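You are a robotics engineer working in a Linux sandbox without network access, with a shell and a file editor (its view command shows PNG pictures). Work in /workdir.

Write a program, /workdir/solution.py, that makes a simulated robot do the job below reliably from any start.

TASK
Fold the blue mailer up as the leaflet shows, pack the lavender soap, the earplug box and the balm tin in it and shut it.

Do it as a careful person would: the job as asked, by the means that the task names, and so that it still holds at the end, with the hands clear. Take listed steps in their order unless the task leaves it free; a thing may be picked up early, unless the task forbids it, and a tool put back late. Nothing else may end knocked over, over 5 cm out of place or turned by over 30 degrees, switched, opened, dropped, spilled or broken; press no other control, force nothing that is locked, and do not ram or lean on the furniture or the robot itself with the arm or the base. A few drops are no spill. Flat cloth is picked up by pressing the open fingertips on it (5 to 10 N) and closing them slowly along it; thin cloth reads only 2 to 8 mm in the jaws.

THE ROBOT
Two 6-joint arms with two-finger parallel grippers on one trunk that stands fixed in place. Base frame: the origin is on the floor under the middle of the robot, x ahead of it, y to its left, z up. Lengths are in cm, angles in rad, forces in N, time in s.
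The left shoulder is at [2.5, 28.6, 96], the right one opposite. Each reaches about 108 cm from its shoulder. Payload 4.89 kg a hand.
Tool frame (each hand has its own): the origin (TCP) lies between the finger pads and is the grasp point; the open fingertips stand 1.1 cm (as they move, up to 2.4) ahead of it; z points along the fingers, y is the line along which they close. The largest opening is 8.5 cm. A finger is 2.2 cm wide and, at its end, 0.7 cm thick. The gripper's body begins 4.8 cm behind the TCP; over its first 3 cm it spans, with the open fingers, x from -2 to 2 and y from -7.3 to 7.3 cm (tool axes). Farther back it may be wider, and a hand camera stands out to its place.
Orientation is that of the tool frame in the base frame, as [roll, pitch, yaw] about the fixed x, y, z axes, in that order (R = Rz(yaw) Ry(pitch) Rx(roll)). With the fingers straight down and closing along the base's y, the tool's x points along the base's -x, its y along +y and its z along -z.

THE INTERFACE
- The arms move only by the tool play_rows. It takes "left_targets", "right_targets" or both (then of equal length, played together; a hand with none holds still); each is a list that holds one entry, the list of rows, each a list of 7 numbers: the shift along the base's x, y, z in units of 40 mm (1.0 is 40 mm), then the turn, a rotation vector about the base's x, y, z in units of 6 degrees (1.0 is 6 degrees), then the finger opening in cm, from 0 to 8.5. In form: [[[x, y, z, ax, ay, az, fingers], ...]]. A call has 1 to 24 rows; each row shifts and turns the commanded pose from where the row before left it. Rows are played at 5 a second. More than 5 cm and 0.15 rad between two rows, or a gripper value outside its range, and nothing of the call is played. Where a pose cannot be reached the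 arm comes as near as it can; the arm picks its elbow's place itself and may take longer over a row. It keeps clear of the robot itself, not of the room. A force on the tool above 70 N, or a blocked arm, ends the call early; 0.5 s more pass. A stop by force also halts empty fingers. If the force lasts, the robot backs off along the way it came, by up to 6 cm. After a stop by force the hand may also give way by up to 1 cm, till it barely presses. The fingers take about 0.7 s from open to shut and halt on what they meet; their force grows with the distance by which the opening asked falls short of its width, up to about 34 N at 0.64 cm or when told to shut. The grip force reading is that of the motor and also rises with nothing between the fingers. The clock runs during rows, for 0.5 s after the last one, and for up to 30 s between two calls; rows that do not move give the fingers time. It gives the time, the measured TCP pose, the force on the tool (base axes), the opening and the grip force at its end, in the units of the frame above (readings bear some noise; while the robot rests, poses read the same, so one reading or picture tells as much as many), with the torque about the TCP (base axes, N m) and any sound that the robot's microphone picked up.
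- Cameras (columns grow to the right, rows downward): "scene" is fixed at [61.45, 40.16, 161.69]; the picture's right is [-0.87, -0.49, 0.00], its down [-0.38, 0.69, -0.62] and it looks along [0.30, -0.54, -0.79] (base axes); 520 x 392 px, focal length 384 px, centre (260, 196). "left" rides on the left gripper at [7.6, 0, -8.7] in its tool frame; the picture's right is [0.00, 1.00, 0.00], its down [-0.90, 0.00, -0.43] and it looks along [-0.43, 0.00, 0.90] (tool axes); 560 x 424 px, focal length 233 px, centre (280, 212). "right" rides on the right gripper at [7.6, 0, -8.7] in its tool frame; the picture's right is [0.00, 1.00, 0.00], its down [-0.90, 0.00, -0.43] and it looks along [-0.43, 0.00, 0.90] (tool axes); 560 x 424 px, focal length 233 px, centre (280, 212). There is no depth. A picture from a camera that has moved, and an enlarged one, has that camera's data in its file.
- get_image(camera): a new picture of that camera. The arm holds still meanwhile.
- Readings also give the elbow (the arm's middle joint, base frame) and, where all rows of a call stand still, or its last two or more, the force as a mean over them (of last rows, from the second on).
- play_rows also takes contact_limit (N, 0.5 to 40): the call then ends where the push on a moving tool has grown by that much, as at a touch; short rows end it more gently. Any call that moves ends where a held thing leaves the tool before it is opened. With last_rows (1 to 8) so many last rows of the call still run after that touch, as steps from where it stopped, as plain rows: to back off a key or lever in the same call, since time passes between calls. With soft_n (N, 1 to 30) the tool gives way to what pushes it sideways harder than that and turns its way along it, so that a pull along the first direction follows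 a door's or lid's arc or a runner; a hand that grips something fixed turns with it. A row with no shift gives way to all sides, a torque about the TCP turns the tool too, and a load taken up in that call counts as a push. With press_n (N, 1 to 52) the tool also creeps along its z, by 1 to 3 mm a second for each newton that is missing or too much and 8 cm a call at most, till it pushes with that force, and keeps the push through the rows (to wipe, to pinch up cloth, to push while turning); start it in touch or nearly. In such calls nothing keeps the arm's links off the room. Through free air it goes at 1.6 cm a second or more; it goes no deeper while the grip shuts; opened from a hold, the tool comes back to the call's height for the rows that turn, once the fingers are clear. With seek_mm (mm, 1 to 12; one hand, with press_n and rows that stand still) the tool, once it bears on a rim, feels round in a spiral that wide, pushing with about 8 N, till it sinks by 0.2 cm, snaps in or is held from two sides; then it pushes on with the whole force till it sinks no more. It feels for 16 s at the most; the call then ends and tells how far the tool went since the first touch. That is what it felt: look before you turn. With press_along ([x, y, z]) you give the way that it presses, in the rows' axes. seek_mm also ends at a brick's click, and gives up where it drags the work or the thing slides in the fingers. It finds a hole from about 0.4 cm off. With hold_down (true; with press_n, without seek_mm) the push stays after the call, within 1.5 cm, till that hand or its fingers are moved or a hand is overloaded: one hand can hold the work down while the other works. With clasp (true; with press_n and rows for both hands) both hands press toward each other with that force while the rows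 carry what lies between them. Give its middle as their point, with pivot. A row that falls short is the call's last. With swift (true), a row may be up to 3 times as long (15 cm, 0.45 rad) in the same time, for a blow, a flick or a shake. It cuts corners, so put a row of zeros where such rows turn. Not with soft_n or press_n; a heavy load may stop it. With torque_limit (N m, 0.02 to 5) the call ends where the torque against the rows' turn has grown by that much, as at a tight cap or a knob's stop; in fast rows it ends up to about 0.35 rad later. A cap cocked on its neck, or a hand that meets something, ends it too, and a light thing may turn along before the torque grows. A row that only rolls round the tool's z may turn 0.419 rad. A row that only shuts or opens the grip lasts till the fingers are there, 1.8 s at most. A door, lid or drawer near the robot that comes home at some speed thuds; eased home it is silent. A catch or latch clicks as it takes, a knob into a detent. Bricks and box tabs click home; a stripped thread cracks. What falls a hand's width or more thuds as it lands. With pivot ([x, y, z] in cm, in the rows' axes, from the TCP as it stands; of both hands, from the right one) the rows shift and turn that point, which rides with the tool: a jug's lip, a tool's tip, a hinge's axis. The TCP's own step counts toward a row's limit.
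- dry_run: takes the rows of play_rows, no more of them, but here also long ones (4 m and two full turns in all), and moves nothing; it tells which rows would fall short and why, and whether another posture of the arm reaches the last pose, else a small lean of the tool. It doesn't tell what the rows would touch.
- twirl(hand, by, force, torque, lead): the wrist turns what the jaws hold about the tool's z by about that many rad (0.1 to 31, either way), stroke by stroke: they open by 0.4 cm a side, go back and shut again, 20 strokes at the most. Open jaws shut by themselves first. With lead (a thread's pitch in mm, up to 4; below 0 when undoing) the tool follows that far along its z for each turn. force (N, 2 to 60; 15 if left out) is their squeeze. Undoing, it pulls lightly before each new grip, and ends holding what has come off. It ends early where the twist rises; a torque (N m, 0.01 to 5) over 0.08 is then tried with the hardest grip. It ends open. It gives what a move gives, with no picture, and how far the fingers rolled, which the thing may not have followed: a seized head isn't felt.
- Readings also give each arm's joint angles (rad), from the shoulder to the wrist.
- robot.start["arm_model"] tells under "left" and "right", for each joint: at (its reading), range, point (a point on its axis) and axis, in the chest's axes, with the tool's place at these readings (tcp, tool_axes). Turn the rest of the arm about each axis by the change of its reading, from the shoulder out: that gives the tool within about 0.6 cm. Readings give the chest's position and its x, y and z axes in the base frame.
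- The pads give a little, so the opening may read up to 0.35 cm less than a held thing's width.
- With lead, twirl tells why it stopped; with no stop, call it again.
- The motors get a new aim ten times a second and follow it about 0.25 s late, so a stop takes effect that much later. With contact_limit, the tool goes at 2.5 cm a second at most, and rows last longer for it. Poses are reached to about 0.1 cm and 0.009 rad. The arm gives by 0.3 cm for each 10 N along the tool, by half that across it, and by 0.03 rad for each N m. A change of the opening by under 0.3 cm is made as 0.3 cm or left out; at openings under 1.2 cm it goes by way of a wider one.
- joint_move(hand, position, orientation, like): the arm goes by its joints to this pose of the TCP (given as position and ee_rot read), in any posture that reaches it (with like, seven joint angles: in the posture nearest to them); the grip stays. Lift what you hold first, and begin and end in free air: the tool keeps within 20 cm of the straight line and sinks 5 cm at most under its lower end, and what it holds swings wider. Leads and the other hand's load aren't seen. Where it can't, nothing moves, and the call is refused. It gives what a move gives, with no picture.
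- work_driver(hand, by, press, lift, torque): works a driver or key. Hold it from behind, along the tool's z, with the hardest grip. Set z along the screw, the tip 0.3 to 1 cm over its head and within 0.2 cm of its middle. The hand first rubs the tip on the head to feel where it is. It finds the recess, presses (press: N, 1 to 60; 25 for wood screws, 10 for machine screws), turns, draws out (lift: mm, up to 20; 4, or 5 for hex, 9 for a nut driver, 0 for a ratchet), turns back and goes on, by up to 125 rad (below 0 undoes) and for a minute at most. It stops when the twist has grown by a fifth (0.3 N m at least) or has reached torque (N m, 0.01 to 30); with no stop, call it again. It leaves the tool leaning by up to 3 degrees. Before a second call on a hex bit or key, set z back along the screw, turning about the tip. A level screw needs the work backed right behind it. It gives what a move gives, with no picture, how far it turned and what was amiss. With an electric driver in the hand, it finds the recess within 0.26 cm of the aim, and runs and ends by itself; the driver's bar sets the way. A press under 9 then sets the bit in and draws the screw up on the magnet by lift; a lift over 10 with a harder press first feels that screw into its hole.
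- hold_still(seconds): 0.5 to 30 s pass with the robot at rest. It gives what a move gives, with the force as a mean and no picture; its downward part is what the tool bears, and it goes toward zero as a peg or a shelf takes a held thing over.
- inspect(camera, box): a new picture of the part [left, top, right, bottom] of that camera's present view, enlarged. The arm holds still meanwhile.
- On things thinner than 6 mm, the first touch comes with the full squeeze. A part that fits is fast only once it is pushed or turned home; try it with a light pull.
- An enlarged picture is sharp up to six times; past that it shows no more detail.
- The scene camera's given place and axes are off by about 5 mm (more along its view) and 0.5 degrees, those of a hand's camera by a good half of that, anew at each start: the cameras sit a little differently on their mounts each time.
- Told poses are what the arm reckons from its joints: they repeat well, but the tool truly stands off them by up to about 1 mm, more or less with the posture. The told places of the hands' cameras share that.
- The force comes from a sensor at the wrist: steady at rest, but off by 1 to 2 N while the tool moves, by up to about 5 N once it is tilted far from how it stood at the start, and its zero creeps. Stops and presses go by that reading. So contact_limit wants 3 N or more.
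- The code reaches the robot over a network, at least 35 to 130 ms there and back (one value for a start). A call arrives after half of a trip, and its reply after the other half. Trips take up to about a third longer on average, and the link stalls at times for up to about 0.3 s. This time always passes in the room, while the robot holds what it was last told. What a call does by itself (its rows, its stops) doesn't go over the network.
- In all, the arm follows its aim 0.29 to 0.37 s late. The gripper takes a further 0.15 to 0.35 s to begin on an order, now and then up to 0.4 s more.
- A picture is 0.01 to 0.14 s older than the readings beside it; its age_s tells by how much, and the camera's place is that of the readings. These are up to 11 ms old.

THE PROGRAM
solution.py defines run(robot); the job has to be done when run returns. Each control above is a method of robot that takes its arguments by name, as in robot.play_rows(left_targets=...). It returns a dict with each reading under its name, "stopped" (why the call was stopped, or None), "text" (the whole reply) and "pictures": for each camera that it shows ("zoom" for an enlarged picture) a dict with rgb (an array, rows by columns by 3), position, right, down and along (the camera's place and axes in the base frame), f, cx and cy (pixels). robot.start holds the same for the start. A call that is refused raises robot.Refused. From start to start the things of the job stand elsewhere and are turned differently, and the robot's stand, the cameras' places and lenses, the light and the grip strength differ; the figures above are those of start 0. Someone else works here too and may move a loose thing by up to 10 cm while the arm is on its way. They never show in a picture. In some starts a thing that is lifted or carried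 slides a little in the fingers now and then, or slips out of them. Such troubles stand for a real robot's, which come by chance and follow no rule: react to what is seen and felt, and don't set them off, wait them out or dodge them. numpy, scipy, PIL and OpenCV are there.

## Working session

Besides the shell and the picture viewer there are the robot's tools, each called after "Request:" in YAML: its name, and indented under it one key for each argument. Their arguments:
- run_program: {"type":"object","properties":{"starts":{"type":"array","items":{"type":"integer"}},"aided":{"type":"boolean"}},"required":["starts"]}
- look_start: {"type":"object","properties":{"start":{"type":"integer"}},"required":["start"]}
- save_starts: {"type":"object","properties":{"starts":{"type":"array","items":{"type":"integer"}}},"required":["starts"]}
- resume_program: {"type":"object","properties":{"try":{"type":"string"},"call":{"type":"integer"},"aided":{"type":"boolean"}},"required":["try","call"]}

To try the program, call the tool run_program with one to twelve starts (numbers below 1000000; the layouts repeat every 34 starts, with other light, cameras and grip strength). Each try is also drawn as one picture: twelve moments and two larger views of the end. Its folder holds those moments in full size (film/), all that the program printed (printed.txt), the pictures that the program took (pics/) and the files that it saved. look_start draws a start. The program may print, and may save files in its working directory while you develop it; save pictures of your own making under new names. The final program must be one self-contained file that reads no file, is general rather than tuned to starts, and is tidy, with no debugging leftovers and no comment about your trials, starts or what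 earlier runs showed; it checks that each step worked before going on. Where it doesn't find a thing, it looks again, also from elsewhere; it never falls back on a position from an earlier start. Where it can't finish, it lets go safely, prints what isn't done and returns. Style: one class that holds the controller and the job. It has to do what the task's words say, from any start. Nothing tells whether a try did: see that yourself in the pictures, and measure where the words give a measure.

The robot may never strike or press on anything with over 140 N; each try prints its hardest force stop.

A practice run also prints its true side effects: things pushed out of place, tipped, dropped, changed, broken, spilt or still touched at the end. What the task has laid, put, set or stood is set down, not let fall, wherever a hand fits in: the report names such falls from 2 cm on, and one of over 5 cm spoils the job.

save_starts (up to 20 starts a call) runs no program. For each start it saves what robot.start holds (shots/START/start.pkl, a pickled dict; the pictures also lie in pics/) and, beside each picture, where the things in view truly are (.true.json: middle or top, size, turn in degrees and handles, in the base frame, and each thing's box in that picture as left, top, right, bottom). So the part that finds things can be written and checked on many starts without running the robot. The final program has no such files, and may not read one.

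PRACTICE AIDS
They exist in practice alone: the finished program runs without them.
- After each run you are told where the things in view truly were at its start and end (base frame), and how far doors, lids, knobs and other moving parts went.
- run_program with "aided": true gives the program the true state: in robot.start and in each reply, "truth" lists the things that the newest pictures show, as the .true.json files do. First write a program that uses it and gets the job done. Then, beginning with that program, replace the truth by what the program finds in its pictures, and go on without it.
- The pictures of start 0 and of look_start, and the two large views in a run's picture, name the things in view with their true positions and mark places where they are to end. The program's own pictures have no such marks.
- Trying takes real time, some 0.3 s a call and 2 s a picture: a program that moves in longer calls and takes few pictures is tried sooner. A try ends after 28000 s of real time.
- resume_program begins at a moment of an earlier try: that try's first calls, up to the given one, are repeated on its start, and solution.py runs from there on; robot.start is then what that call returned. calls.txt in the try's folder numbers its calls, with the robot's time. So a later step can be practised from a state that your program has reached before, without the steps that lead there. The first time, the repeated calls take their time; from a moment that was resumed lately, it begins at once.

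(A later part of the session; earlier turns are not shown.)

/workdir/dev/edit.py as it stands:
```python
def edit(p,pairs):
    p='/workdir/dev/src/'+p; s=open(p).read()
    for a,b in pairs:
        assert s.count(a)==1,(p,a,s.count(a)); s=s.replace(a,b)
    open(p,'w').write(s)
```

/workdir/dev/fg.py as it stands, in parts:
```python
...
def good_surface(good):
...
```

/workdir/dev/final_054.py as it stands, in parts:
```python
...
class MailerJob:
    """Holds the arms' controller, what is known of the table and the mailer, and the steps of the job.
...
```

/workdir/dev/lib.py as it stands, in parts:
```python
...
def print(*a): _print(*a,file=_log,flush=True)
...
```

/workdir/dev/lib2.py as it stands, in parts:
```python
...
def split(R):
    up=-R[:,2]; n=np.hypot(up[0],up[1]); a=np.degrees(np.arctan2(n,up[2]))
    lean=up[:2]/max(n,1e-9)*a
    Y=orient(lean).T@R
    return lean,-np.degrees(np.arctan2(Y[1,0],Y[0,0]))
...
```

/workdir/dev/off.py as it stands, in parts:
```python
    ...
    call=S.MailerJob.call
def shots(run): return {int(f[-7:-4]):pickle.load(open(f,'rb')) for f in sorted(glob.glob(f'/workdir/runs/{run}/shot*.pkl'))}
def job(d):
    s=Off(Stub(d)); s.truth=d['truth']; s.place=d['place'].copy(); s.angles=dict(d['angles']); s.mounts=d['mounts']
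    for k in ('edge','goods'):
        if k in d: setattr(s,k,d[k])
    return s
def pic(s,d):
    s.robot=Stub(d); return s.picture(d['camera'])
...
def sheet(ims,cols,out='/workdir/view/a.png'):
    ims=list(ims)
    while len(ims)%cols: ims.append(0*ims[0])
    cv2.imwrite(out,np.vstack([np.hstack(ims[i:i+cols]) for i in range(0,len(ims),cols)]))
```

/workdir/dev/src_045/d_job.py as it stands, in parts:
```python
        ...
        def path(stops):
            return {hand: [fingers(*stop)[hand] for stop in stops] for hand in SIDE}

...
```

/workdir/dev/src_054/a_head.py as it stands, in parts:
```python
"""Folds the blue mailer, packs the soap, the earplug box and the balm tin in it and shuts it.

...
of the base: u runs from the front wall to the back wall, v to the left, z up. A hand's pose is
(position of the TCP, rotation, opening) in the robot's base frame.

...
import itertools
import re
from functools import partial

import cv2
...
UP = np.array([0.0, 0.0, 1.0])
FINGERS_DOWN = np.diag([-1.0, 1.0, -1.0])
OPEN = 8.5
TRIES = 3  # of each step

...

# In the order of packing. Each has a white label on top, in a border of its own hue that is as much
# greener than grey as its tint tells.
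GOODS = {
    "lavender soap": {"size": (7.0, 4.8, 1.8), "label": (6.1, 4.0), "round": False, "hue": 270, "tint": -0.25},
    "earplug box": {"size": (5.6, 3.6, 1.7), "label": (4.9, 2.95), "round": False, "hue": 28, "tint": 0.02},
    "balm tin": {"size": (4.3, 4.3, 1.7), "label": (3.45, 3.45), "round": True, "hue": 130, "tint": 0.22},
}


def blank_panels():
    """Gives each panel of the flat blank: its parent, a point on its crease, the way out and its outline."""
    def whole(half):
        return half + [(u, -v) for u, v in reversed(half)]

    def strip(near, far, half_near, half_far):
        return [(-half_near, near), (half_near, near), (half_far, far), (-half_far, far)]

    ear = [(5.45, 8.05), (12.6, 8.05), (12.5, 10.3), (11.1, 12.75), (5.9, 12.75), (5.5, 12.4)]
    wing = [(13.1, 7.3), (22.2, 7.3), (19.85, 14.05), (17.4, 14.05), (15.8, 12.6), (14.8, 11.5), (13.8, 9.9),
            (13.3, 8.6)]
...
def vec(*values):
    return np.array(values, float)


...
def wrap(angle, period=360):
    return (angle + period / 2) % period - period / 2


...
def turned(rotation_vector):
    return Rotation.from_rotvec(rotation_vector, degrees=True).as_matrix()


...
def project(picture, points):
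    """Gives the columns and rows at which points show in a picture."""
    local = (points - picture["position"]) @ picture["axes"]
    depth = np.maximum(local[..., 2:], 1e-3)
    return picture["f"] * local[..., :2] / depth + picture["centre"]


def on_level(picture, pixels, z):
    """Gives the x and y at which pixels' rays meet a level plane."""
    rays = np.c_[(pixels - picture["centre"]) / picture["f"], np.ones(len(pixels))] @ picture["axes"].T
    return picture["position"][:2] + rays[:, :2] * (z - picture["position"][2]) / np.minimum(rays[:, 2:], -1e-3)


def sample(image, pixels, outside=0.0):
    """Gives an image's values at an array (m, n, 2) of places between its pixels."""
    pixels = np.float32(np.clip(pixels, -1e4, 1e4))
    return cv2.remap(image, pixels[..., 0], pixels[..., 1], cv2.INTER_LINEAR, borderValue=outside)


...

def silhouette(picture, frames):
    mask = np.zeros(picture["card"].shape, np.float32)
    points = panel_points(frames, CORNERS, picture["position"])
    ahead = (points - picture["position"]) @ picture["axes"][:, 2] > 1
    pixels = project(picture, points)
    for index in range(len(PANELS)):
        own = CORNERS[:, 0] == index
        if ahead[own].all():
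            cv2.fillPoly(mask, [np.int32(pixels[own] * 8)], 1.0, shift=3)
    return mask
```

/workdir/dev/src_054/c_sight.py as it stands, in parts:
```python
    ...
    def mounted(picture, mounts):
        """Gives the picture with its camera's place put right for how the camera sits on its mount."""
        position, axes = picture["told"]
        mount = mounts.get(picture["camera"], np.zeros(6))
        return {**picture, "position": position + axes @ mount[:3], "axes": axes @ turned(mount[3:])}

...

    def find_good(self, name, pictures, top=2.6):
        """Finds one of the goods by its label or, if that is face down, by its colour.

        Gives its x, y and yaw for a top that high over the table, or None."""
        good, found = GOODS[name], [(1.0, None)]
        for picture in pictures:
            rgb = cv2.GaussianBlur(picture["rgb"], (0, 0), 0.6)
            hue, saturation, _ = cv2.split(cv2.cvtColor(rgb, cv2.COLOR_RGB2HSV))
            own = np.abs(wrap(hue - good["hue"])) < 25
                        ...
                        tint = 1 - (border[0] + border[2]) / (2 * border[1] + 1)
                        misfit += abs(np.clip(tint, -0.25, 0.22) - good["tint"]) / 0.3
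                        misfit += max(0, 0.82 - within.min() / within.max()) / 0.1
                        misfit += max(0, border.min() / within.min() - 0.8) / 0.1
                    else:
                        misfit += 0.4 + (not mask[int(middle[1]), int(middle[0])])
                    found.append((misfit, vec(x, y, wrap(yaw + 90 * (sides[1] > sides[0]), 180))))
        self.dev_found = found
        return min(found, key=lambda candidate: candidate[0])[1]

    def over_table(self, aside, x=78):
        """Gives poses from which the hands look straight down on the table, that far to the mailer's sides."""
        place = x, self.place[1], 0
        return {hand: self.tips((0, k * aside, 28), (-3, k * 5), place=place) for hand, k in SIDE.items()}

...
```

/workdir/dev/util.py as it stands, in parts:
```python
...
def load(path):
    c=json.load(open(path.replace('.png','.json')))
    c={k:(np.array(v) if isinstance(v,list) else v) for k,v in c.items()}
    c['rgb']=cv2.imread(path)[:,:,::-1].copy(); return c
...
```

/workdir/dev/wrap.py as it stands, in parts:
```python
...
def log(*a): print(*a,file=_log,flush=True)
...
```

```bash
cd /workdir; python3 - <<'EOF'
import sys; sys.path.insert(0,'dev')
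from edit import edit
edit('a_head.py',[
('''# In the order of packing. Each has a white label on top, in a border of its own hue that is as much
# greener than grey as its tint tells.
GOODS = {
    "lavender soap": {"size": (7.0, 4.8, 1.8), "label": (6.1, 4.0), "round": False, "hue": 270, "tint": -0.25},
    "earplug box": {"size": (5.6, 3.6, 1.7), "label": (4.9, 2.95), "round": False, "hue": 28, "tint": 0.02},
    "balm tin": {"size": (4.3, 4.3, 1.7), "label": (3.45, 3.45), "round": True, "hue": 130, "tint": 0.22},
}
''','''WOOD = np.array([1.19, 1.0, 0.75])  # the table's colour in white light

# In the order of packing. Each has a white label on top, in a border that has a hue in its range and is as
# much greener than grey as its tint tells.
GOODS = {
    "lavender soap": {"size": (7.0, 4.8, 1.8), "label": (6.1, 4.0), "round": False, "hues": (240, 310), "tint": -0.25},
    "earplug box": {"size": (5.6, 3.6, 1.7), "label": (4.9, 2.95), "round": False, "hues": (12, 31), "tint": 0.02},
    "balm tin": {"size": (4.3, 4.3, 1.7), "label": (3.45, 3.45), "round": True, "hues": (80, 165), "tint": 0.22},
}
FACE_UP, FACE_DOWN, ON_SIDE, ON_END = RESTS = (0, 0, 0), (180, 0, 0), (90, 0, 0), (0, 90, 0)
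'''),
('''def silhouette(picture, frames):''','''def good_surface(good, rest):
    """Gives points about the middle of one of the goods, turned to a rest, their normals and their looks.

    The looks are how much a point counts where it shows the good's own colour, and where it shows white.
    The tin is bare metal below its lid; from above, that shows as a white disc with no white round it."""
    half, rows = vec(*good["size"]) / 2, []
    cells = [(np.arange(count) + 0.5) / count * 2 - 1 for count in np.round(half / 0.21)]
    for axis, sign in itertools.product(range(3), (-1, 1)):
        for cell in itertools.product(*cells[:axis], [sign], *cells[axis + 1:]):
            point, normal = cell * half, sign * np.eye(3)[axis]
            label = cell[2] == 1 and np.all(2 * np.abs(point[:2]) < good["label"])
            if good["round"]:
                point[:2] *= np.abs(point[:2]).max() / np.hypot(*point[:2])
                normal = normal if axis == 2 else point * (1, 1, 0) / half
            if point[2] > 0 or not good["round"]:
                rows.append((point, normal, (not label, label, 0)))
            elif axis == 2 and rest == FACE_DOWN:
                rows.append((point, normal, (0, 1, 0)))
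                if max(np.abs(cell[:2])) > 0.85:
                    rows.append((point * (1.45, 1.45, 1), normal, (0, -1.5, 0)))
    points, normals, looks = np.array(rows, float).transpose(1, 0, 2)
    return points @ turned(rest).T, normals @ turned(rest).T, looks[:, :2]


def match_surface(views, surface, places, z):
    """Gives, for each x, y and yaw, how much of a surface at that height shows as it should, and what share that is."""
    points, normals, looks = surface
    axes, scores, wholes = turned(places[:, 2:] * UP), 0, 1e-9
    for picture, likeness in views:
        eyes = np.einsum("hi,hij->hj", picture["position"] - np.insert(places[:, :2], 2, z, axis=1), axes)
        local = np.float32(points - eyes[:, None]) @ np.float32(axes.transpose(0, 2, 1) @ picture["axes"])
        seen = sample(likeness, picture["f"] * local[..., :2] / np.maximum(local[..., 2:], 1) + picture["centre"])
        areas = np.maximum(eyes @ normals.T - np.sum(points * normals, axis=1), 0)
        areas /= np.linalg.norm(eyes, axis=1, keepdims=True) ** 3
        score = np.einsum("hp,hpc,pc->h", areas, seen, looks)
        scores = scores + np.maximum(score, 0)
        wholes = wholes + (score > 0) * (areas @ np.abs(looks).sum(axis=1))
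    return scores, scores / wholes


def silhouette(picture, frames):'''),
('''import re
from functools''','''import re
from collections import namedtuple
from functools'''),
('''OPEN = 8.5
''','''OPEN = 8.5
'''),
('''

def blank_panels():''','''
Sighting = namedtuple("Sighting", "place extent top rest share")


def blank_panels():'''),
])
s=open('dev/src/c_sight.py').read()
a=s.index('    def find_good('); b=s.index('    def over_table(')
s=s[:a]+'''    def true_colours(self, picture):
        """Gives a picture's colours without the cast that shows on the wooden table."""
        rgb = cv2.GaussianBlur(picture["rgb"], (0, 0), 0.6) + 1
        top = np.dstack(np.broadcast_arrays(self.edge + np.arange(2, 45)[:, None], np.arange(-60, 40), self.table))
        pixels = project(picture, top)
        wood = sample(rgb, pixels)[sample(picture["card"], pixels) < -0.9]
        return rgb * np.float32(WOOD / np.median(wood / wood[:, 1:2], axis=0)) if len(wood) > 30 else rgb

    def find_label(self, name, pictures, top=2.6):
        """Gives the x, y and yaw of one of the goods whose label lies that high over the table, or None."""
        good, found = GOODS[name], [(1.0, None)]
        for picture in pictures:
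            rgb = self.true_colours(picture)
            whiteness = rgb.min(axis=2)
            whiteness[(whiteness < 80) & (picture["free"] == 0)] = 0  # the arms' own parts
            for level in np.geomspace(30, 240, 20):
                for contour in cv2.findContours(np.uint8(whiteness > level), cv2.RETR_LIST, cv2.CHAIN_APPROX_NONE)[0]:
                    if not 25 < len(contour) < 900 or contour.min() == 0 or np.any(contour + 1 == rgb.shape[1::-1]):
                        continue
                    pixels = contour[:, 0].astype(float)
                    outline = cv2.convexHull(np.float32(on_level(picture, pixels, self.table + top)))
                    (x, y), sides, yaw = cv2.minAreaRect(outline)
                    misfit = np.abs(np.log((vec(max(sides), min(sides)) + 0.12) / good["label"])).sum() / 0.35
                    if misfit > 1 or not self.edge - 3 < x < self.edge + 48:
                        continue
                    fill = cv2.contourArea(outline) / np.prod(sides)
                    solid = cv2.contourArea(contour) / max(cv2.contourArea(cv2.convexHull(contour)), 1)
                    misfit += abs(fill - (0.8 if good["round"] else 0.96)) / 0.25 + max(0, 0.9 - solid) / 0.1
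                    middle = pixels.mean(axis=0)
                    within, border = (np.median(sample(rgb, (middle + scale * (pixels - middle))[None])[0], axis=0)
                                      for scale in (0.8, 1.14))
                    tint = 1 - (border[0] + border[2]) / (2 * border[1])
                    misfit += abs(np.clip(tint, -0.25, 0.22) - good["tint"]) / 0.3
                    misfit += max(0, 0.78 - within.min() / within.max()) / 0.1
                    misfit += max(0, border.min() / within.min() - 0.8) / 0.1
                    found.append((misfit, vec(x, y, wrap(yaw + 90 * (sides[1] > sides[0]), 180))))
        self.dev_found = found
        return min(found, key=lambda candidate: candidate[0])[1]

    def likeness(self, picture, good):
        """Gives how much, from -1 to 1, each pixel looks like one of the goods' own colour, and like white."""
        hue, saturation, value = cv2.split(cv2.cvtColor(self.true_colours(picture), cv2.COLOR_RGB2HSV))
        low, high = good["hues"]
        own = np.minimum(np.minimum(hue - low, high - hue) / 2, (saturation - 0.17) / 0.05)
        white = (0.2 - saturation) / 0.05
        return np.clip(np.dstack([own, white]), -1, 1) * np.float32((picture["free"] > 0) | (value > 80))[..., None]

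    def find_shape(self, name, pictures, rests=RESTS, grounds=(0,), allowed=None):
        """Finds one of the goods, however it has come to rest, by laying its shape and colours over the pictures.

        Gives a sighting, or None. The grounds are the heights that it may rest on; allowed tells at which
        x and y it may be."""
        good, found = GOODS[name], [(0, None)]
        views = [(picture, self.likeness(picture, good)) for picture in pictures]
        blobs = []
        for picture, likeness in views:
            for mask in cv2.split(np.uint8(likeness > 0.5)):
                _, _, stats, middles = cv2.connectedComponentsWithStats(mask)
                blobs.append((picture, middles[(15 < stats[:, 4]) & (stats[:, 4] < 12000)]))
        nudges = np.array(list(itertools.product((0, -1, 1), (0, -1, 1), (0, -14, 14))))
        for rest, ground in itertools.product(rests, grounds):
            surface, extent = good_surface(good, rest), np.abs(turned(rest) @ good["size"])
            z = self.table + ground + extent[2] / 2
            spots = np.unique(np.round(np.vstack([on_level(*blob, z + 0.8) for blob in blobs])), axis=0)
            places = np.array([(*spot, yaw) for spot in spots if allowed(spot) for yaw in range(0, 360, 24)])
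            if not len(places):
                continue
            for step, keep in ((0.8, 5), (0.5, 3), (0.3, 1), (0.15, 1), (0.07, 1)):
                best = np.argsort(-match_surface(views, surface, places, z)[0])[:keep]
                places = (places[best, None] + step * nudges).reshape(-1, 3)
            scores, shares = match_surface(views, surface, places, z)
            best = scores.argmax()
            found.append((scores[best], Sighting(places[best], extent, ground + extent[2], rest, shares[best])))
        self.dev_found = found
        return max(found, key=lambda candidate: candidate[0])[1]

'''+s[b:]
open('dev/src/c_sight.py','w').write(s)
EOF
echo 'def run(robot): Dev(robot).go()' | dev/mk2.sh
cat > dev/g5.py <<'EOF'
"""label finder: old against new, on all aided shots"""
import sys; sys.path.insert(0,'/workdir/dev')
from off import *
import importlib.util
sp=importlib.util.spec_from_file_location('old','/workdir/dev/final_054.py'); O=importlib.util.module_from_spec(sp); sp.loader.exec_module(O)
src=open('/workdir/dev/final_054.py').read().replace("        return min(found, key=lambda candidate: candidate[0])[1]","        self.dev_found=found\n        return min(found, key=lambda candidate: candidate[0])[1]"); exec(src,O.__dict__)
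runs=[r for r in sorted(os.listdir('/workdir/runs')) if r[:3] in sys.argv[1:]]
R={'old':[], 'new':[]}
for run in runs:
    D=shots(run); ks=list(D)
    for k,d in D.items():
        if d['camera']=='scene' or k<5 or 'earplug box' not in d['truth'] or d['shot']['along'][2]>-0.6 or 13<k<100: continue
        s=job(d); P=pic(s,d); T=d['truth']
        if not s.edge: s.edge=D[ks[-1]].get('edge',57)
        for n in GOODS:
            if n not in T: continue
            c=vec(*T[n]['centre']); top=c[2]-74+0.87; q=project(P,(c+UP*.85)[None])[0]
            vis=30<q[0]<530 and 30<q[1]<240 and np.linalg.norm(c-P['position'])<48
            intray=k>100 and np.linalg.norm(c[:2]-s.place[:2])<4
            covered=intray and any(m in T and T[m]['centre'][2]>c[2]+1 and np.linalg.norm(vec(*T[m]['centre'][:2])-c[:2])<3 for m in GOODS)
            if intray and np.linalg.norm(P['position'][:2]-s.place[:2]-(-10,0))>6: vis=False
            for tag,f in(('old',O.MailerJob.find_good),('new',S.MailerJob.find_label)):
                f(s,n,[P],top if intray else 2.6); F=[(m,p) for m,p in s.dev_found if p is not None]
                good=min([m for m,p in F if np.linalg.norm(p[:2]-c[:2])<1.5]+[9]); bad=min([m for m,p in F if np.linalg.norm(p[:2]-c[:2])>3]+[9])
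                R[tag].append((run,k,n,vis and not covered,intray,good,bad))
for tag,r in R.items():
    for n in GOODS:
        for tray in(False,True):
            g=[x[5] for x in r if x[2]==n and x[3] and x[4]==tray]; b=[x[6] for x in r if x[2]==n and x[4]==tray]
            if g: print(tag,n,'tray' if tray else '',len(g),'good',np.percentile(g,[50,90,97,100]).round(2),'bad',np.sort(b)[:5].round(2))
print([(x[0],x[1],x[2],round(x[5],2),round(o[5],2)) for x,o in zip(R['new'],R['old']) if x[3] and x[5]>0.7 and x[5]>o[5]+0.1][:20])
print([(x[0],x[1],x[2],round(x[6],2)) for x in R['new'] if x[6]<1][:20])
EOF
time python3 dev/g5.py 041 042 045 049 050
```

```text
old lavender soap  116 good [0.3  0.92 1.22 9.  ] bad [0.95 1.04 1.05 1.07 1.07]
old lavender soap tray 24 good [0.14 0.21 0.53 0.65] bad [0.81 0.89 0.98 1.01 1.02]
old earplug box  145 good [0.26 0.45 0.63 9.  ] bad [0.44 0.47 0.58 0.61 0.65]
old earplug box tray 22 good [0.23 0.28 0.3  0.32] bad [1.59 1.69 1.77 1.82 1.85]
old balm tin  79 good [0.26 0.45 0.58 9.  ] bad [0.69 0.95 0.98 1.05 1.09]
old balm tin tray 33 good [0.24 9.   9.   9.  ] bad [3.48 3.6  3.86 3.88 3.95]
new lavender soap  116 good [0.27 1.02 1.22 9.  ] bad [0.55 0.78 0.91 0.91 0.93]
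new lavender soap tray 24 good [0.14 0.21 0.45 0.65] bad [0.92 0.93 0.94 0.96 0.97]
new earplug box  145 good [0.25 0.46 0.66 9.  ] bad [0.51 0.61 0.68 0.73 0.75]
new earplug box tray 22 good [0.23 0.31 0.32 0.32] bad [1.53 1.58 1.74 1.77 2.19]
new balm tin  79 good [0.27 0.47 0.55 5.92] bad [0.86 0.96 1.09 1.16 1.25]
new balm tin tray 33 good [0.27 9.   9.   9.  ] bad [3.13 3.35 3.62 3.82 4.02]
[('041_start15', 212, 'lavender soap', np.float64(1.25), np.float64(0.72)), ('042_start45', 174, 'lavender soap', np.float64(1.21), np.float64(1.09)), ('045_start216', 116, 'earplug box', np.float64(1.31), np.float64(1.2)), ('049_start228', 153, 'lavender soap', np.float64(1.14), np.float64(0.85)), ('050_start243', 304, 'earplug box', np.float64(5.97), np.float64(5.86))]
[('041_start15', 168, 'earplug box', np.float64(0.75)), ('041_start15', 170, 'earplug box', np.float64(0.68)), ('041_start15', 172, 'earplug box', np.float64(0.89)), ('041_start29', 116, 'lavender soap', np.float64(0.94)), ('041_start29', 121, 'lavender soap', np.float64(0.99)), ('041_start29', 178, 'balm tin', np.float64(0.96)), ('041_start7', 125, 'lavender soap', np.float64(0.99)), ('041_start7', 160, 'earplug box', np.float64(0.98)), ('041_start7', 176, 'lavender soap', np.float64(0.96)), ('042_start25', 157, 'earplug box', np.float64(0.75)), ('042_start3', 156, 'earplug box', np.float64(0.95)), ('042_start45', 107, 'earplug box', np.float64(0.91)), ('042_start45', 112, 'earplug box', np.float64(0.91)), ('042_start45', 128, 'lavender soap', np.float64(0.93)), ('042_start45', 150, 'lavender soap', np.float64(0.94)), ('042_start63', 166, 'earplug box', np.float64(0.97)), ('042_start9', 156, 'earplug box', np.float64(0.61)), ('045_start212', 171, 'earplug box', np.float64(0.75)), ('045_start216', 189, 'earplug box',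 np.float64(0.51)), ('045_start218', 153, 'earplug box', np.float64(0.97))]
real	4m32.227s
user	4m30.122s
sys	0m24.301s
```

```bash
cd /workdir; cat > dev/g6.py <<'EOF'
import sys; sys.path.insert(0,'/workdir/dev')
from off import *
ims=[]
for a in sys.argv[1:]:
    run,k,n=a.split(':'); n=[g for g in GOODS if n in g][0]
    d=pickle.load(open(f'/workdir/runs/{run}/shot{int(k):03d}.pkl','rb')); s=job(d); P=pic(s,d); s.edge=s.edge or 57
    s.find_label(n,[P]); F=sorted([(m,p) for m,p in s.dev_found if p is not None],key=lambda f:f[0])
    im=np.uint8(np.clip(s.true_colours(P),0,255)[:,:,::-1]).copy(); T=d['truth'][n]
    cv2.circle(im,tuple(np.int32(project(P,vec(*T['centre'])[None])[0])),8,(0,255,0),2)
    if F: cv2.circle(im,tuple(np.int32(project(P,vec(*F[0][1][:2],76.6)[None])[0])),14,(0,0,255),2)
    cv2.putText(im,a+' %.2f'%(F[0][0] if F else 9),(5,20),0,0.6,(0,0,255),2); ims.append(im)
sheet(ims,3)
EOF
python3 dev/g6.py 041_start15:212:soap 049_start228:153:soap 045_start216:189:box 042_start9:156:box 041_start15:170:box 041_start29:178:tin
```

```text
(no output)
```

View /workdir/view/a.png

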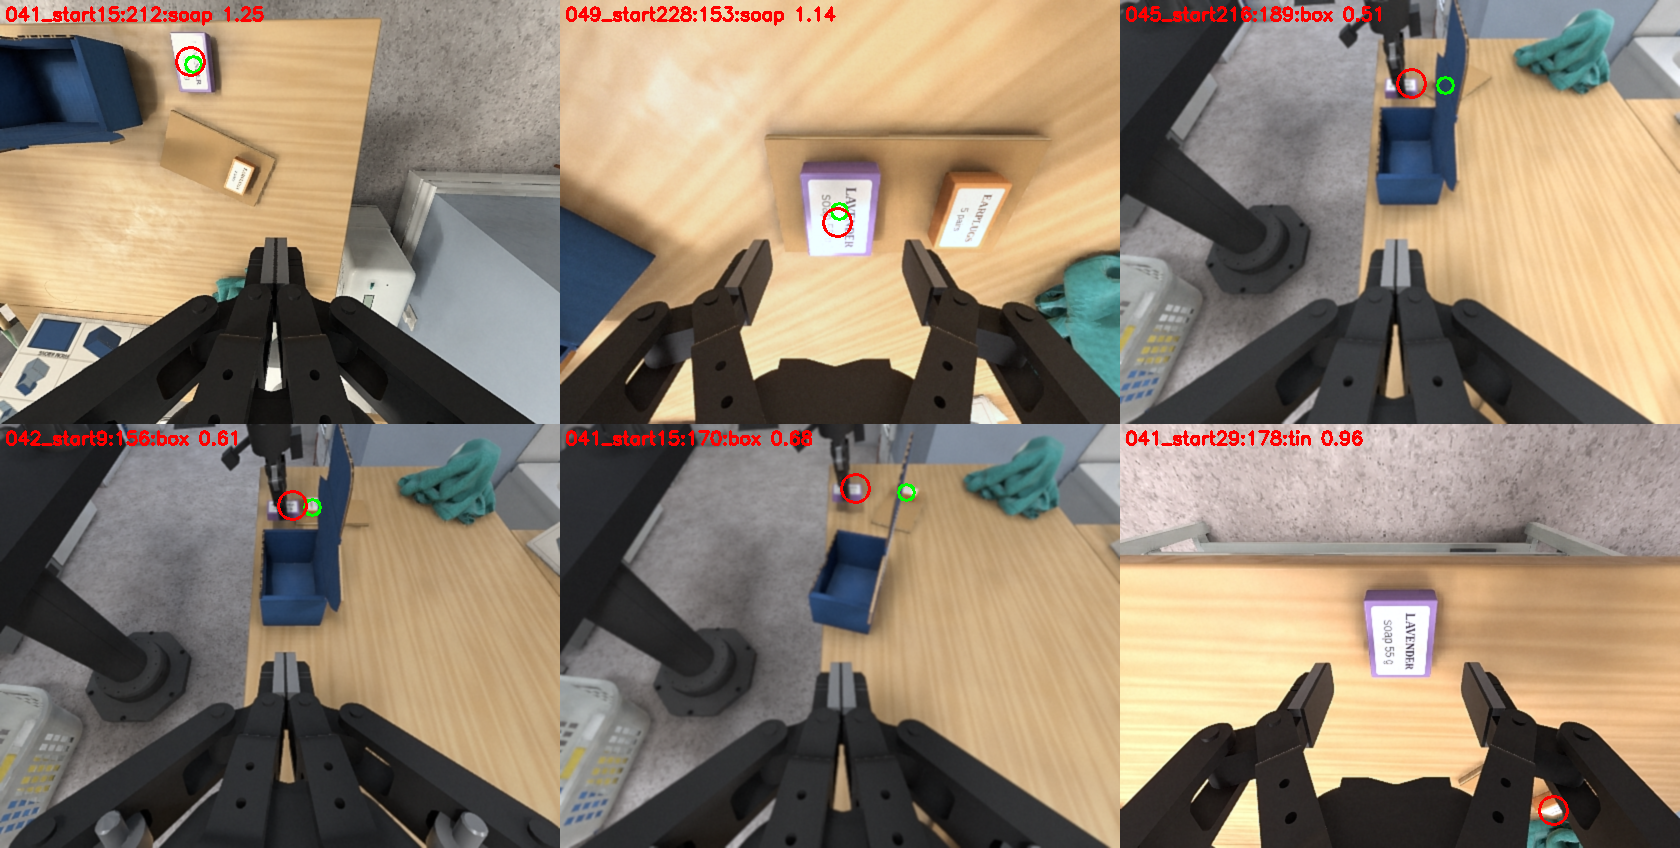

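```bash
cd /workdir; cat > dev/g4.py <<'EOF'
import sys,time; sys.path.insert(0,'/workdir/dev')
from off import *
RN={FACE_UP:'up',FACE_DOWN:'dn',ON_SIDE:'side',ON_END:'end'}
def show(s,t):
    F=sorted([f for f in s.dev_found if f[1] is not None],key=lambda f:-f[0])
    return ' ; '.join('%s sc%.3f sh%.2f e%.1f,%.1f,%.0f'%(RN[f.rest],sc,f.share,*(f.place[:2]-t['centre'][:2]),wrap(f.place[2]-t['yaw'],180)) for sc,f in F[:3])
if __name__=='__main__':
  for run in [r for r in sorted(os.listdir('/workdir/runs')) if r[:3] in sys.argv[1:]]:
    D=shots(run); ks=list(D)[-8:-2]; last=D[list(D)[-1]]; s=job(last)
    P=[s.mounted(pic(job(D[k]),D[k]),last['mounts']) for k in ks]
    for n in GOODS:
        t0=time.time(); s.find_shape(n,P,allowed=lambda p: s.edge<p[0]<s.edge+45 and abs(p[1]+10)<70)
        print(run,n,show(s,last['truth'][n]),'%.1fs'%(time.time()-t0),'| label',(lambda p:None if p is None else (p[:2]-last['truth'][n]['centre'][:2]).round(1))(s.find_label(n,P)),flush=True)
EOF
python3 dev/g4.py 055 057 058 059
```

```text
055_start232 lavender soap dn sc0.280 sh0.86 e-0.1,-0.1,0 ; side sc0.188 sh0.82 e-0.4,0.4,-14 ; end sc0.183 sh0.90 e0.1,1.1,82 0.9s | label [2.1 3.3]
055_start232 earplug box up sc0.052 sh0.44 e-0.2,-5.1,-87 ; dn sc0.023 sh0.43 e34.7,-39.3,89 ; side sc0.023 sh0.44 e33.9,-39.3,-87 1.0s | label None
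055_start232 balm tin dn sc0.238 sh0.89 e-0.0,-0.0,-27 ; up sc0.033 sh0.19 e0.0,-0.4,-31 ; end sc0.006 sh0.18 e24.9,-9.2,29 0.3s | label None
057_start236 lavender soap dn sc0.247 sh0.58 e0.1,-0.1,-0 ; side sc0.167 sh0.74 e0.0,-1.1,2 ; end sc0.117 sh0.55 e0.4,-1.3,-89 0.8s | label None
057_start236 earplug box side sc0.104 sh0.78 e0.0,0.2,0 ; up sc0.012 sh0.26 e33.6,-36.6,-2 ; end sc0.008 sh0.18 e33.2,-36.6,3 0.6s | label None
057_start236 balm tin dn sc0.109 sh0.61 e-0.0,-0.3,32 ; up sc0.009 sh0.26 e32.8,-20.8,-12 ; side sc0.007 sh0.19 e32.7,-26.8,89 0.3s | label None
058_start232 lavender soap side sc0.115 sh0.53 e-0.1,-0.1,0 ; end sc0.038 sh0.19 e0.2,0.7,88 ; up sc0.018 sh0.27 e39.0,15.0,-24 0.8s | label None
058_start232 earplug box up sc0.021 sh0.44 e35.6,-53.2,-56 ; end sc0.021 sh0.65 e-0.1,-0.2,19 ; dn sc0.020 sh0.81 e0.3,1.9,2 0.8s | label None
058_start232 balm tin dn sc0.018 sh0.31 e35.5,42.2,-58 ; up sc0.008 sh0.21 e36.9,34.9,-62 ; end sc0.006 sh0.17 e26.1,34.8,19 0.3s | label None
059_start236 lavender soap end sc0.165 sh0.62 e0.0,-0.1,3 ; side sc0.060 sh0.20 e-0.3,-0.0,89 ; dn sc0.057 sh0.72 e0.7,3.2,16 0.8s | label None
059_start236 earplug box dn sc0.153 sh0.70 e0.3,-0.8,-1 ; side sc0.130 sh0.80 e0.3,-0.9,7 ; end sc0.097 sh0.66 e0.7,0.3,-86 0.7s | label None
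059_start236 balm tin side sc0.038 sh0.69 e0.5,-0.8,-7 ; end sc0.038 sh0.69 e0.5,-0.8,82 ; dn sc0.034 sh0.38 e3.5,39.6,-42 0.3s | label None
```

```bash
cd /workdir; cat > dev/g7.py <<'EOF'
import sys; sys.path.insert(0,'/workdir/dev')
from off import *
rows=[]
for a in sys.argv[1:]:
    run,n=a.split(':'); n=[g for g in GOODS if n in g][0]; run=[r for r in os.listdir('/workdir/runs') if r.startswith(run)][0]
    D=shots(run); ks=list(D)[-9:]; last=D[list(D)[-1]]; s=job(last); A=[];B=[]
    for k in ks:
        P=s.mounted(pic(job(D[k]),D[k]),last['mounts']); c=vec(*last['truth'][n]['centre']); x,y=project(P,c[None])[0]
        L=s.likeness(P,GOODS[n]); M=np.float32([[3,0,90-3*x],[0,3,90-3*y]])
        A.append(cv2.warpAffine(np.uint8(np.clip(s.true_colours(P),0,255)[:,:,::-1]),M,(180,180)))
        B.append(cv2.warpAffine(np.uint8(np.dstack([L[...,1],0*L[...,0]-1,L[...,0]])*127+127),M,(180,180)))
    rows+=[np.hstack(A),np.hstack(B)]
cv2.imwrite('/workdir/view/a.png',np.vstack(rows))
EOF
python3 dev/g7.py 058:box 058:tin 059:box 059:tin
```

```text
(no output)
```

View /workdir/view/a.png

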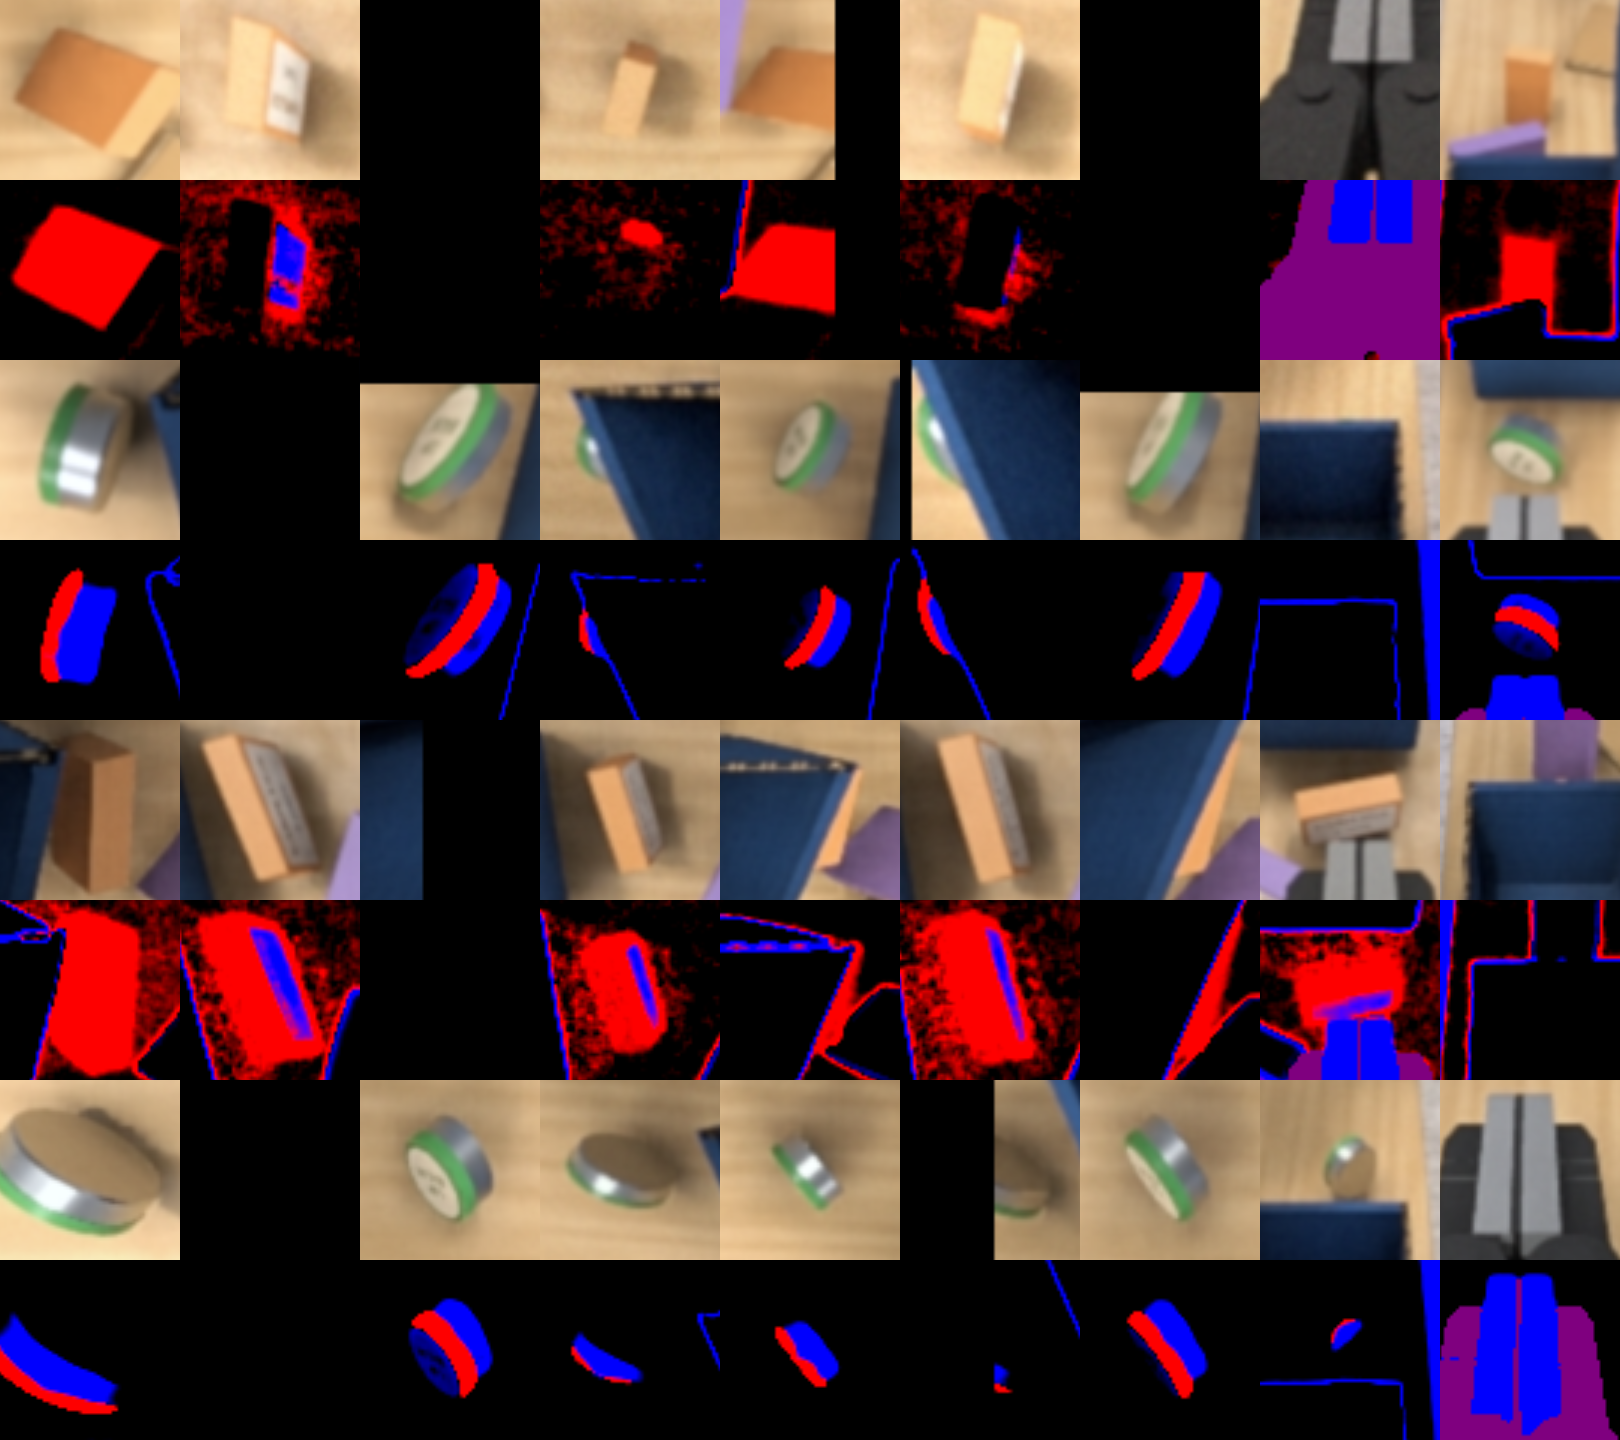

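```bash
cd /workdir; python3 - <<'EOF'
import sys; sys.path.insert(0,'dev')
from edit import edit
s=open('dev/src/a_head.py').read()
a=s.index('# In the order of packing.'); b=s.index('FACE_UP, FACE_DOWN')
s=s[:a]+'''# In the order of packing. Each has a white label on top, in a border that is as much greener than grey as
# its tint tells. Its own colour lies between two hues and over a saturation.
GOODS = {
    "lavender soap": {"size": (7.0, 4.8, 1.8), "label": (6.1, 4.0), "round": False,
                      "tint": -0.25, "colour": (240, 310, 0.15)},
    "earplug box": {"size": (5.6, 3.6, 1.7), "label": (4.9, 2.95), "round": False,
                    "tint": 0.02, "colour": (12, 31, 0.42)},
    "balm tin": {"size": (4.3, 4.3, 1.7), "label": (3.45, 3.45), "round": True,
                 "tint": 0.22, "colour": (80, 160, 0.2)},
}
'''+s[b:]
a=s.index('def good_surface('); b=s.index('def match_surface(')
s=s[:a]+'''def good_surface(good, rest):
    """Gives points about the middle of one of the goods, turned to a rest, their normals and their looks.

    The looks are how much a point counts where it shows the good's own colour, and where it shows white.
    The tin is bare metal below its lid, which looks white as far as it faces upward."""
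    half, rows = vec(*good["size"]) / 2, []
    cells = [(np.arange(count) + 0.5) / count * 2 - 1 for count in np.round(half / 0.26)]
    for axis, sign in itertools.product(range(3), (-1, 1)):
        for cell in itertools.product(*cells[:axis], [sign], *cells[axis + 1:]):
            point, normal = cell * half, sign * np.eye(3)[axis]
            label = cell[2] == 1 and np.all(2 * np.abs(point[:2]) < good["label"])
            if good["round"]:
                point[:2] *= np.abs(point[:2]).max() / np.hypot(*point[:2])
                normal = normal if axis == 2 else point * (1, 1, 0) / half
            point, normal = turned(rest) @ point, turned(rest) @ normal
            if cell[2] > 0 or not good["round"]:
                rows.append((*point, *normal, not label, label))
            elif normal[2] > 0.5:
                rows.append((*point, *normal, 0, 1))
                if axis == 2 and max(np.abs(cell[:2])) > 0.85:  # round the underside, nothing is white
                    rows.append((*point * (1.45, 1.45, 1), *normal, 0, -1.5))
    return np.hsplit(np.array(rows), (3, 6))


'''+s[b:]
open('dev/src/a_head.py','w').write(s)
s=open('dev/src/c_sight.py').read()
a=s.index('    def likeness('); b=s.index('    def find_shape(')
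s=s[:a]+'''    def likeness(self, picture, good):
        """Gives how much, from -1 to 1, each pixel looks like one of the goods' own colour, and like white."""
        hue, saturation, value = cv2.split(cv2.cvtColor(self.true_colours(picture), cv2.COLOR_RGB2HSV))
        low, high, least = good["colour"]
        own = np.minimum(np.minimum(hue - low, high - hue) / 2, (saturation - least) / 0.05)
        own = np.maximum(own, np.where(picture["rgb"][..., 0] > 245, -0.2, -1))  # glare washes it out
        in_view = (picture["free"] > 0) | (value > 80)
        return np.float32(np.clip(np.dstack([own, (0.27 - saturation) / 0.05]), -1, 1) * in_view[..., None])

'''+s[b:]
open('dev/src/c_sight.py','w').write(s)
EOF
echo 'def run(robot): Dev(robot).go()' | dev/mk2.sh; python3 dev/g4.py 055 057 058 059;python3 dev/g7.py 058:box 057:box 059:box 055:tin
```

```text
055_start232 lavender soap dn sc0.180 sh0.88 e-0.1,-0.2,1 ; end sc0.115 sh0.92 e0.2,1.1,83 ; side sc0.115 sh0.84 e-0.4,0.4,-10 1.0s | label [2.1 3.3]
055_start232 earplug box up sc0.028 sh0.34 e-0.4,-4.2,-1 ; side sc0.010 sh0.37 e-1.2,7.2,2 ; end sc0.009 sh0.29 e-2.3,-4.2,76 0.6s | label None
055_start232 balm tin dn sc0.169 sh0.94 e-0.0,-0.1,35 ; end sc0.023 sh0.41 e-0.3,17.2,85 ; side sc0.023 sh0.40 e-0.3,17.2,-5 0.3s | label None
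057_start236 lavender soap dn sc0.161 sh0.62 e0.2,-0.2,0 ; side sc0.125 sh0.68 e0.1,-0.6,-2 ; end sc0.076 sh0.43 e0.0,-1.0,89 0.6s | label None
057_start236 earplug box side sc0.044 sh0.51 e-0.3,0.2,1 ; up sc0.016 sh0.31 e-2.8,-50.2,82 ; end sc0.005 sh0.18 e33.2,-36.6,17 0.5s | label None
057_start236 balm tin dn sc0.113 sh0.57 e-0.1,-0.3,11 ; end sc0.013 sh0.43 e-4.9,-40.8,51 ; side sc0.013 sh0.43 e-4.9,-40.8,-40 0.2s | label None
058_start232 lavender soap side sc0.083 sh0.64 e0.1,-0.0,-0 ; end sc0.046 sh0.38 e0.6,0.6,85 ; up sc0.013 sh0.22 e-0.4,-0.3,-1 0.6s | label None
058_start232 earplug box end sc0.018 sh0.38 e-0.1,-0.0,-3 ; dn sc0.013 sh0.81 e0.3,1.8,1 ; side sc0.011 sh0.67 e0.1,0.4,-21 0.5s | label None
058_start232 balm tin dn sc0.059 sh0.34 e-0.4,26.9,39 ; side sc0.051 sh0.62 e0.0,0.2,-12 ; end sc0.051 sh0.62 e0.0,0.2,78 0.2s | label None
059_start236 lavender soap end sc0.106 sh0.65 e0.1,-0.2,2 ; side sc0.043 sh0.24 e-0.6,0.1,-87 ; dn sc0.036 sh0.74 e0.6,3.0,16 0.7s | label None
059_start236 earplug box side sc0.064 sh0.62 e0.1,-0.2,3 ; dn sc0.037 sh0.26 e0.6,-1.7,3 ; end sc0.031 sh0.34 e-0.2,0.1,89 0.5s | label None
059_start236 balm tin dn sc0.069 sh0.35 e-0.2,0.4,-50 ; end sc0.018 sh0.39 e-5.8,-21.2,-48 ; side sc0.018 sh0.40 e-5.8,-21.7,38 0.3s | label None
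```

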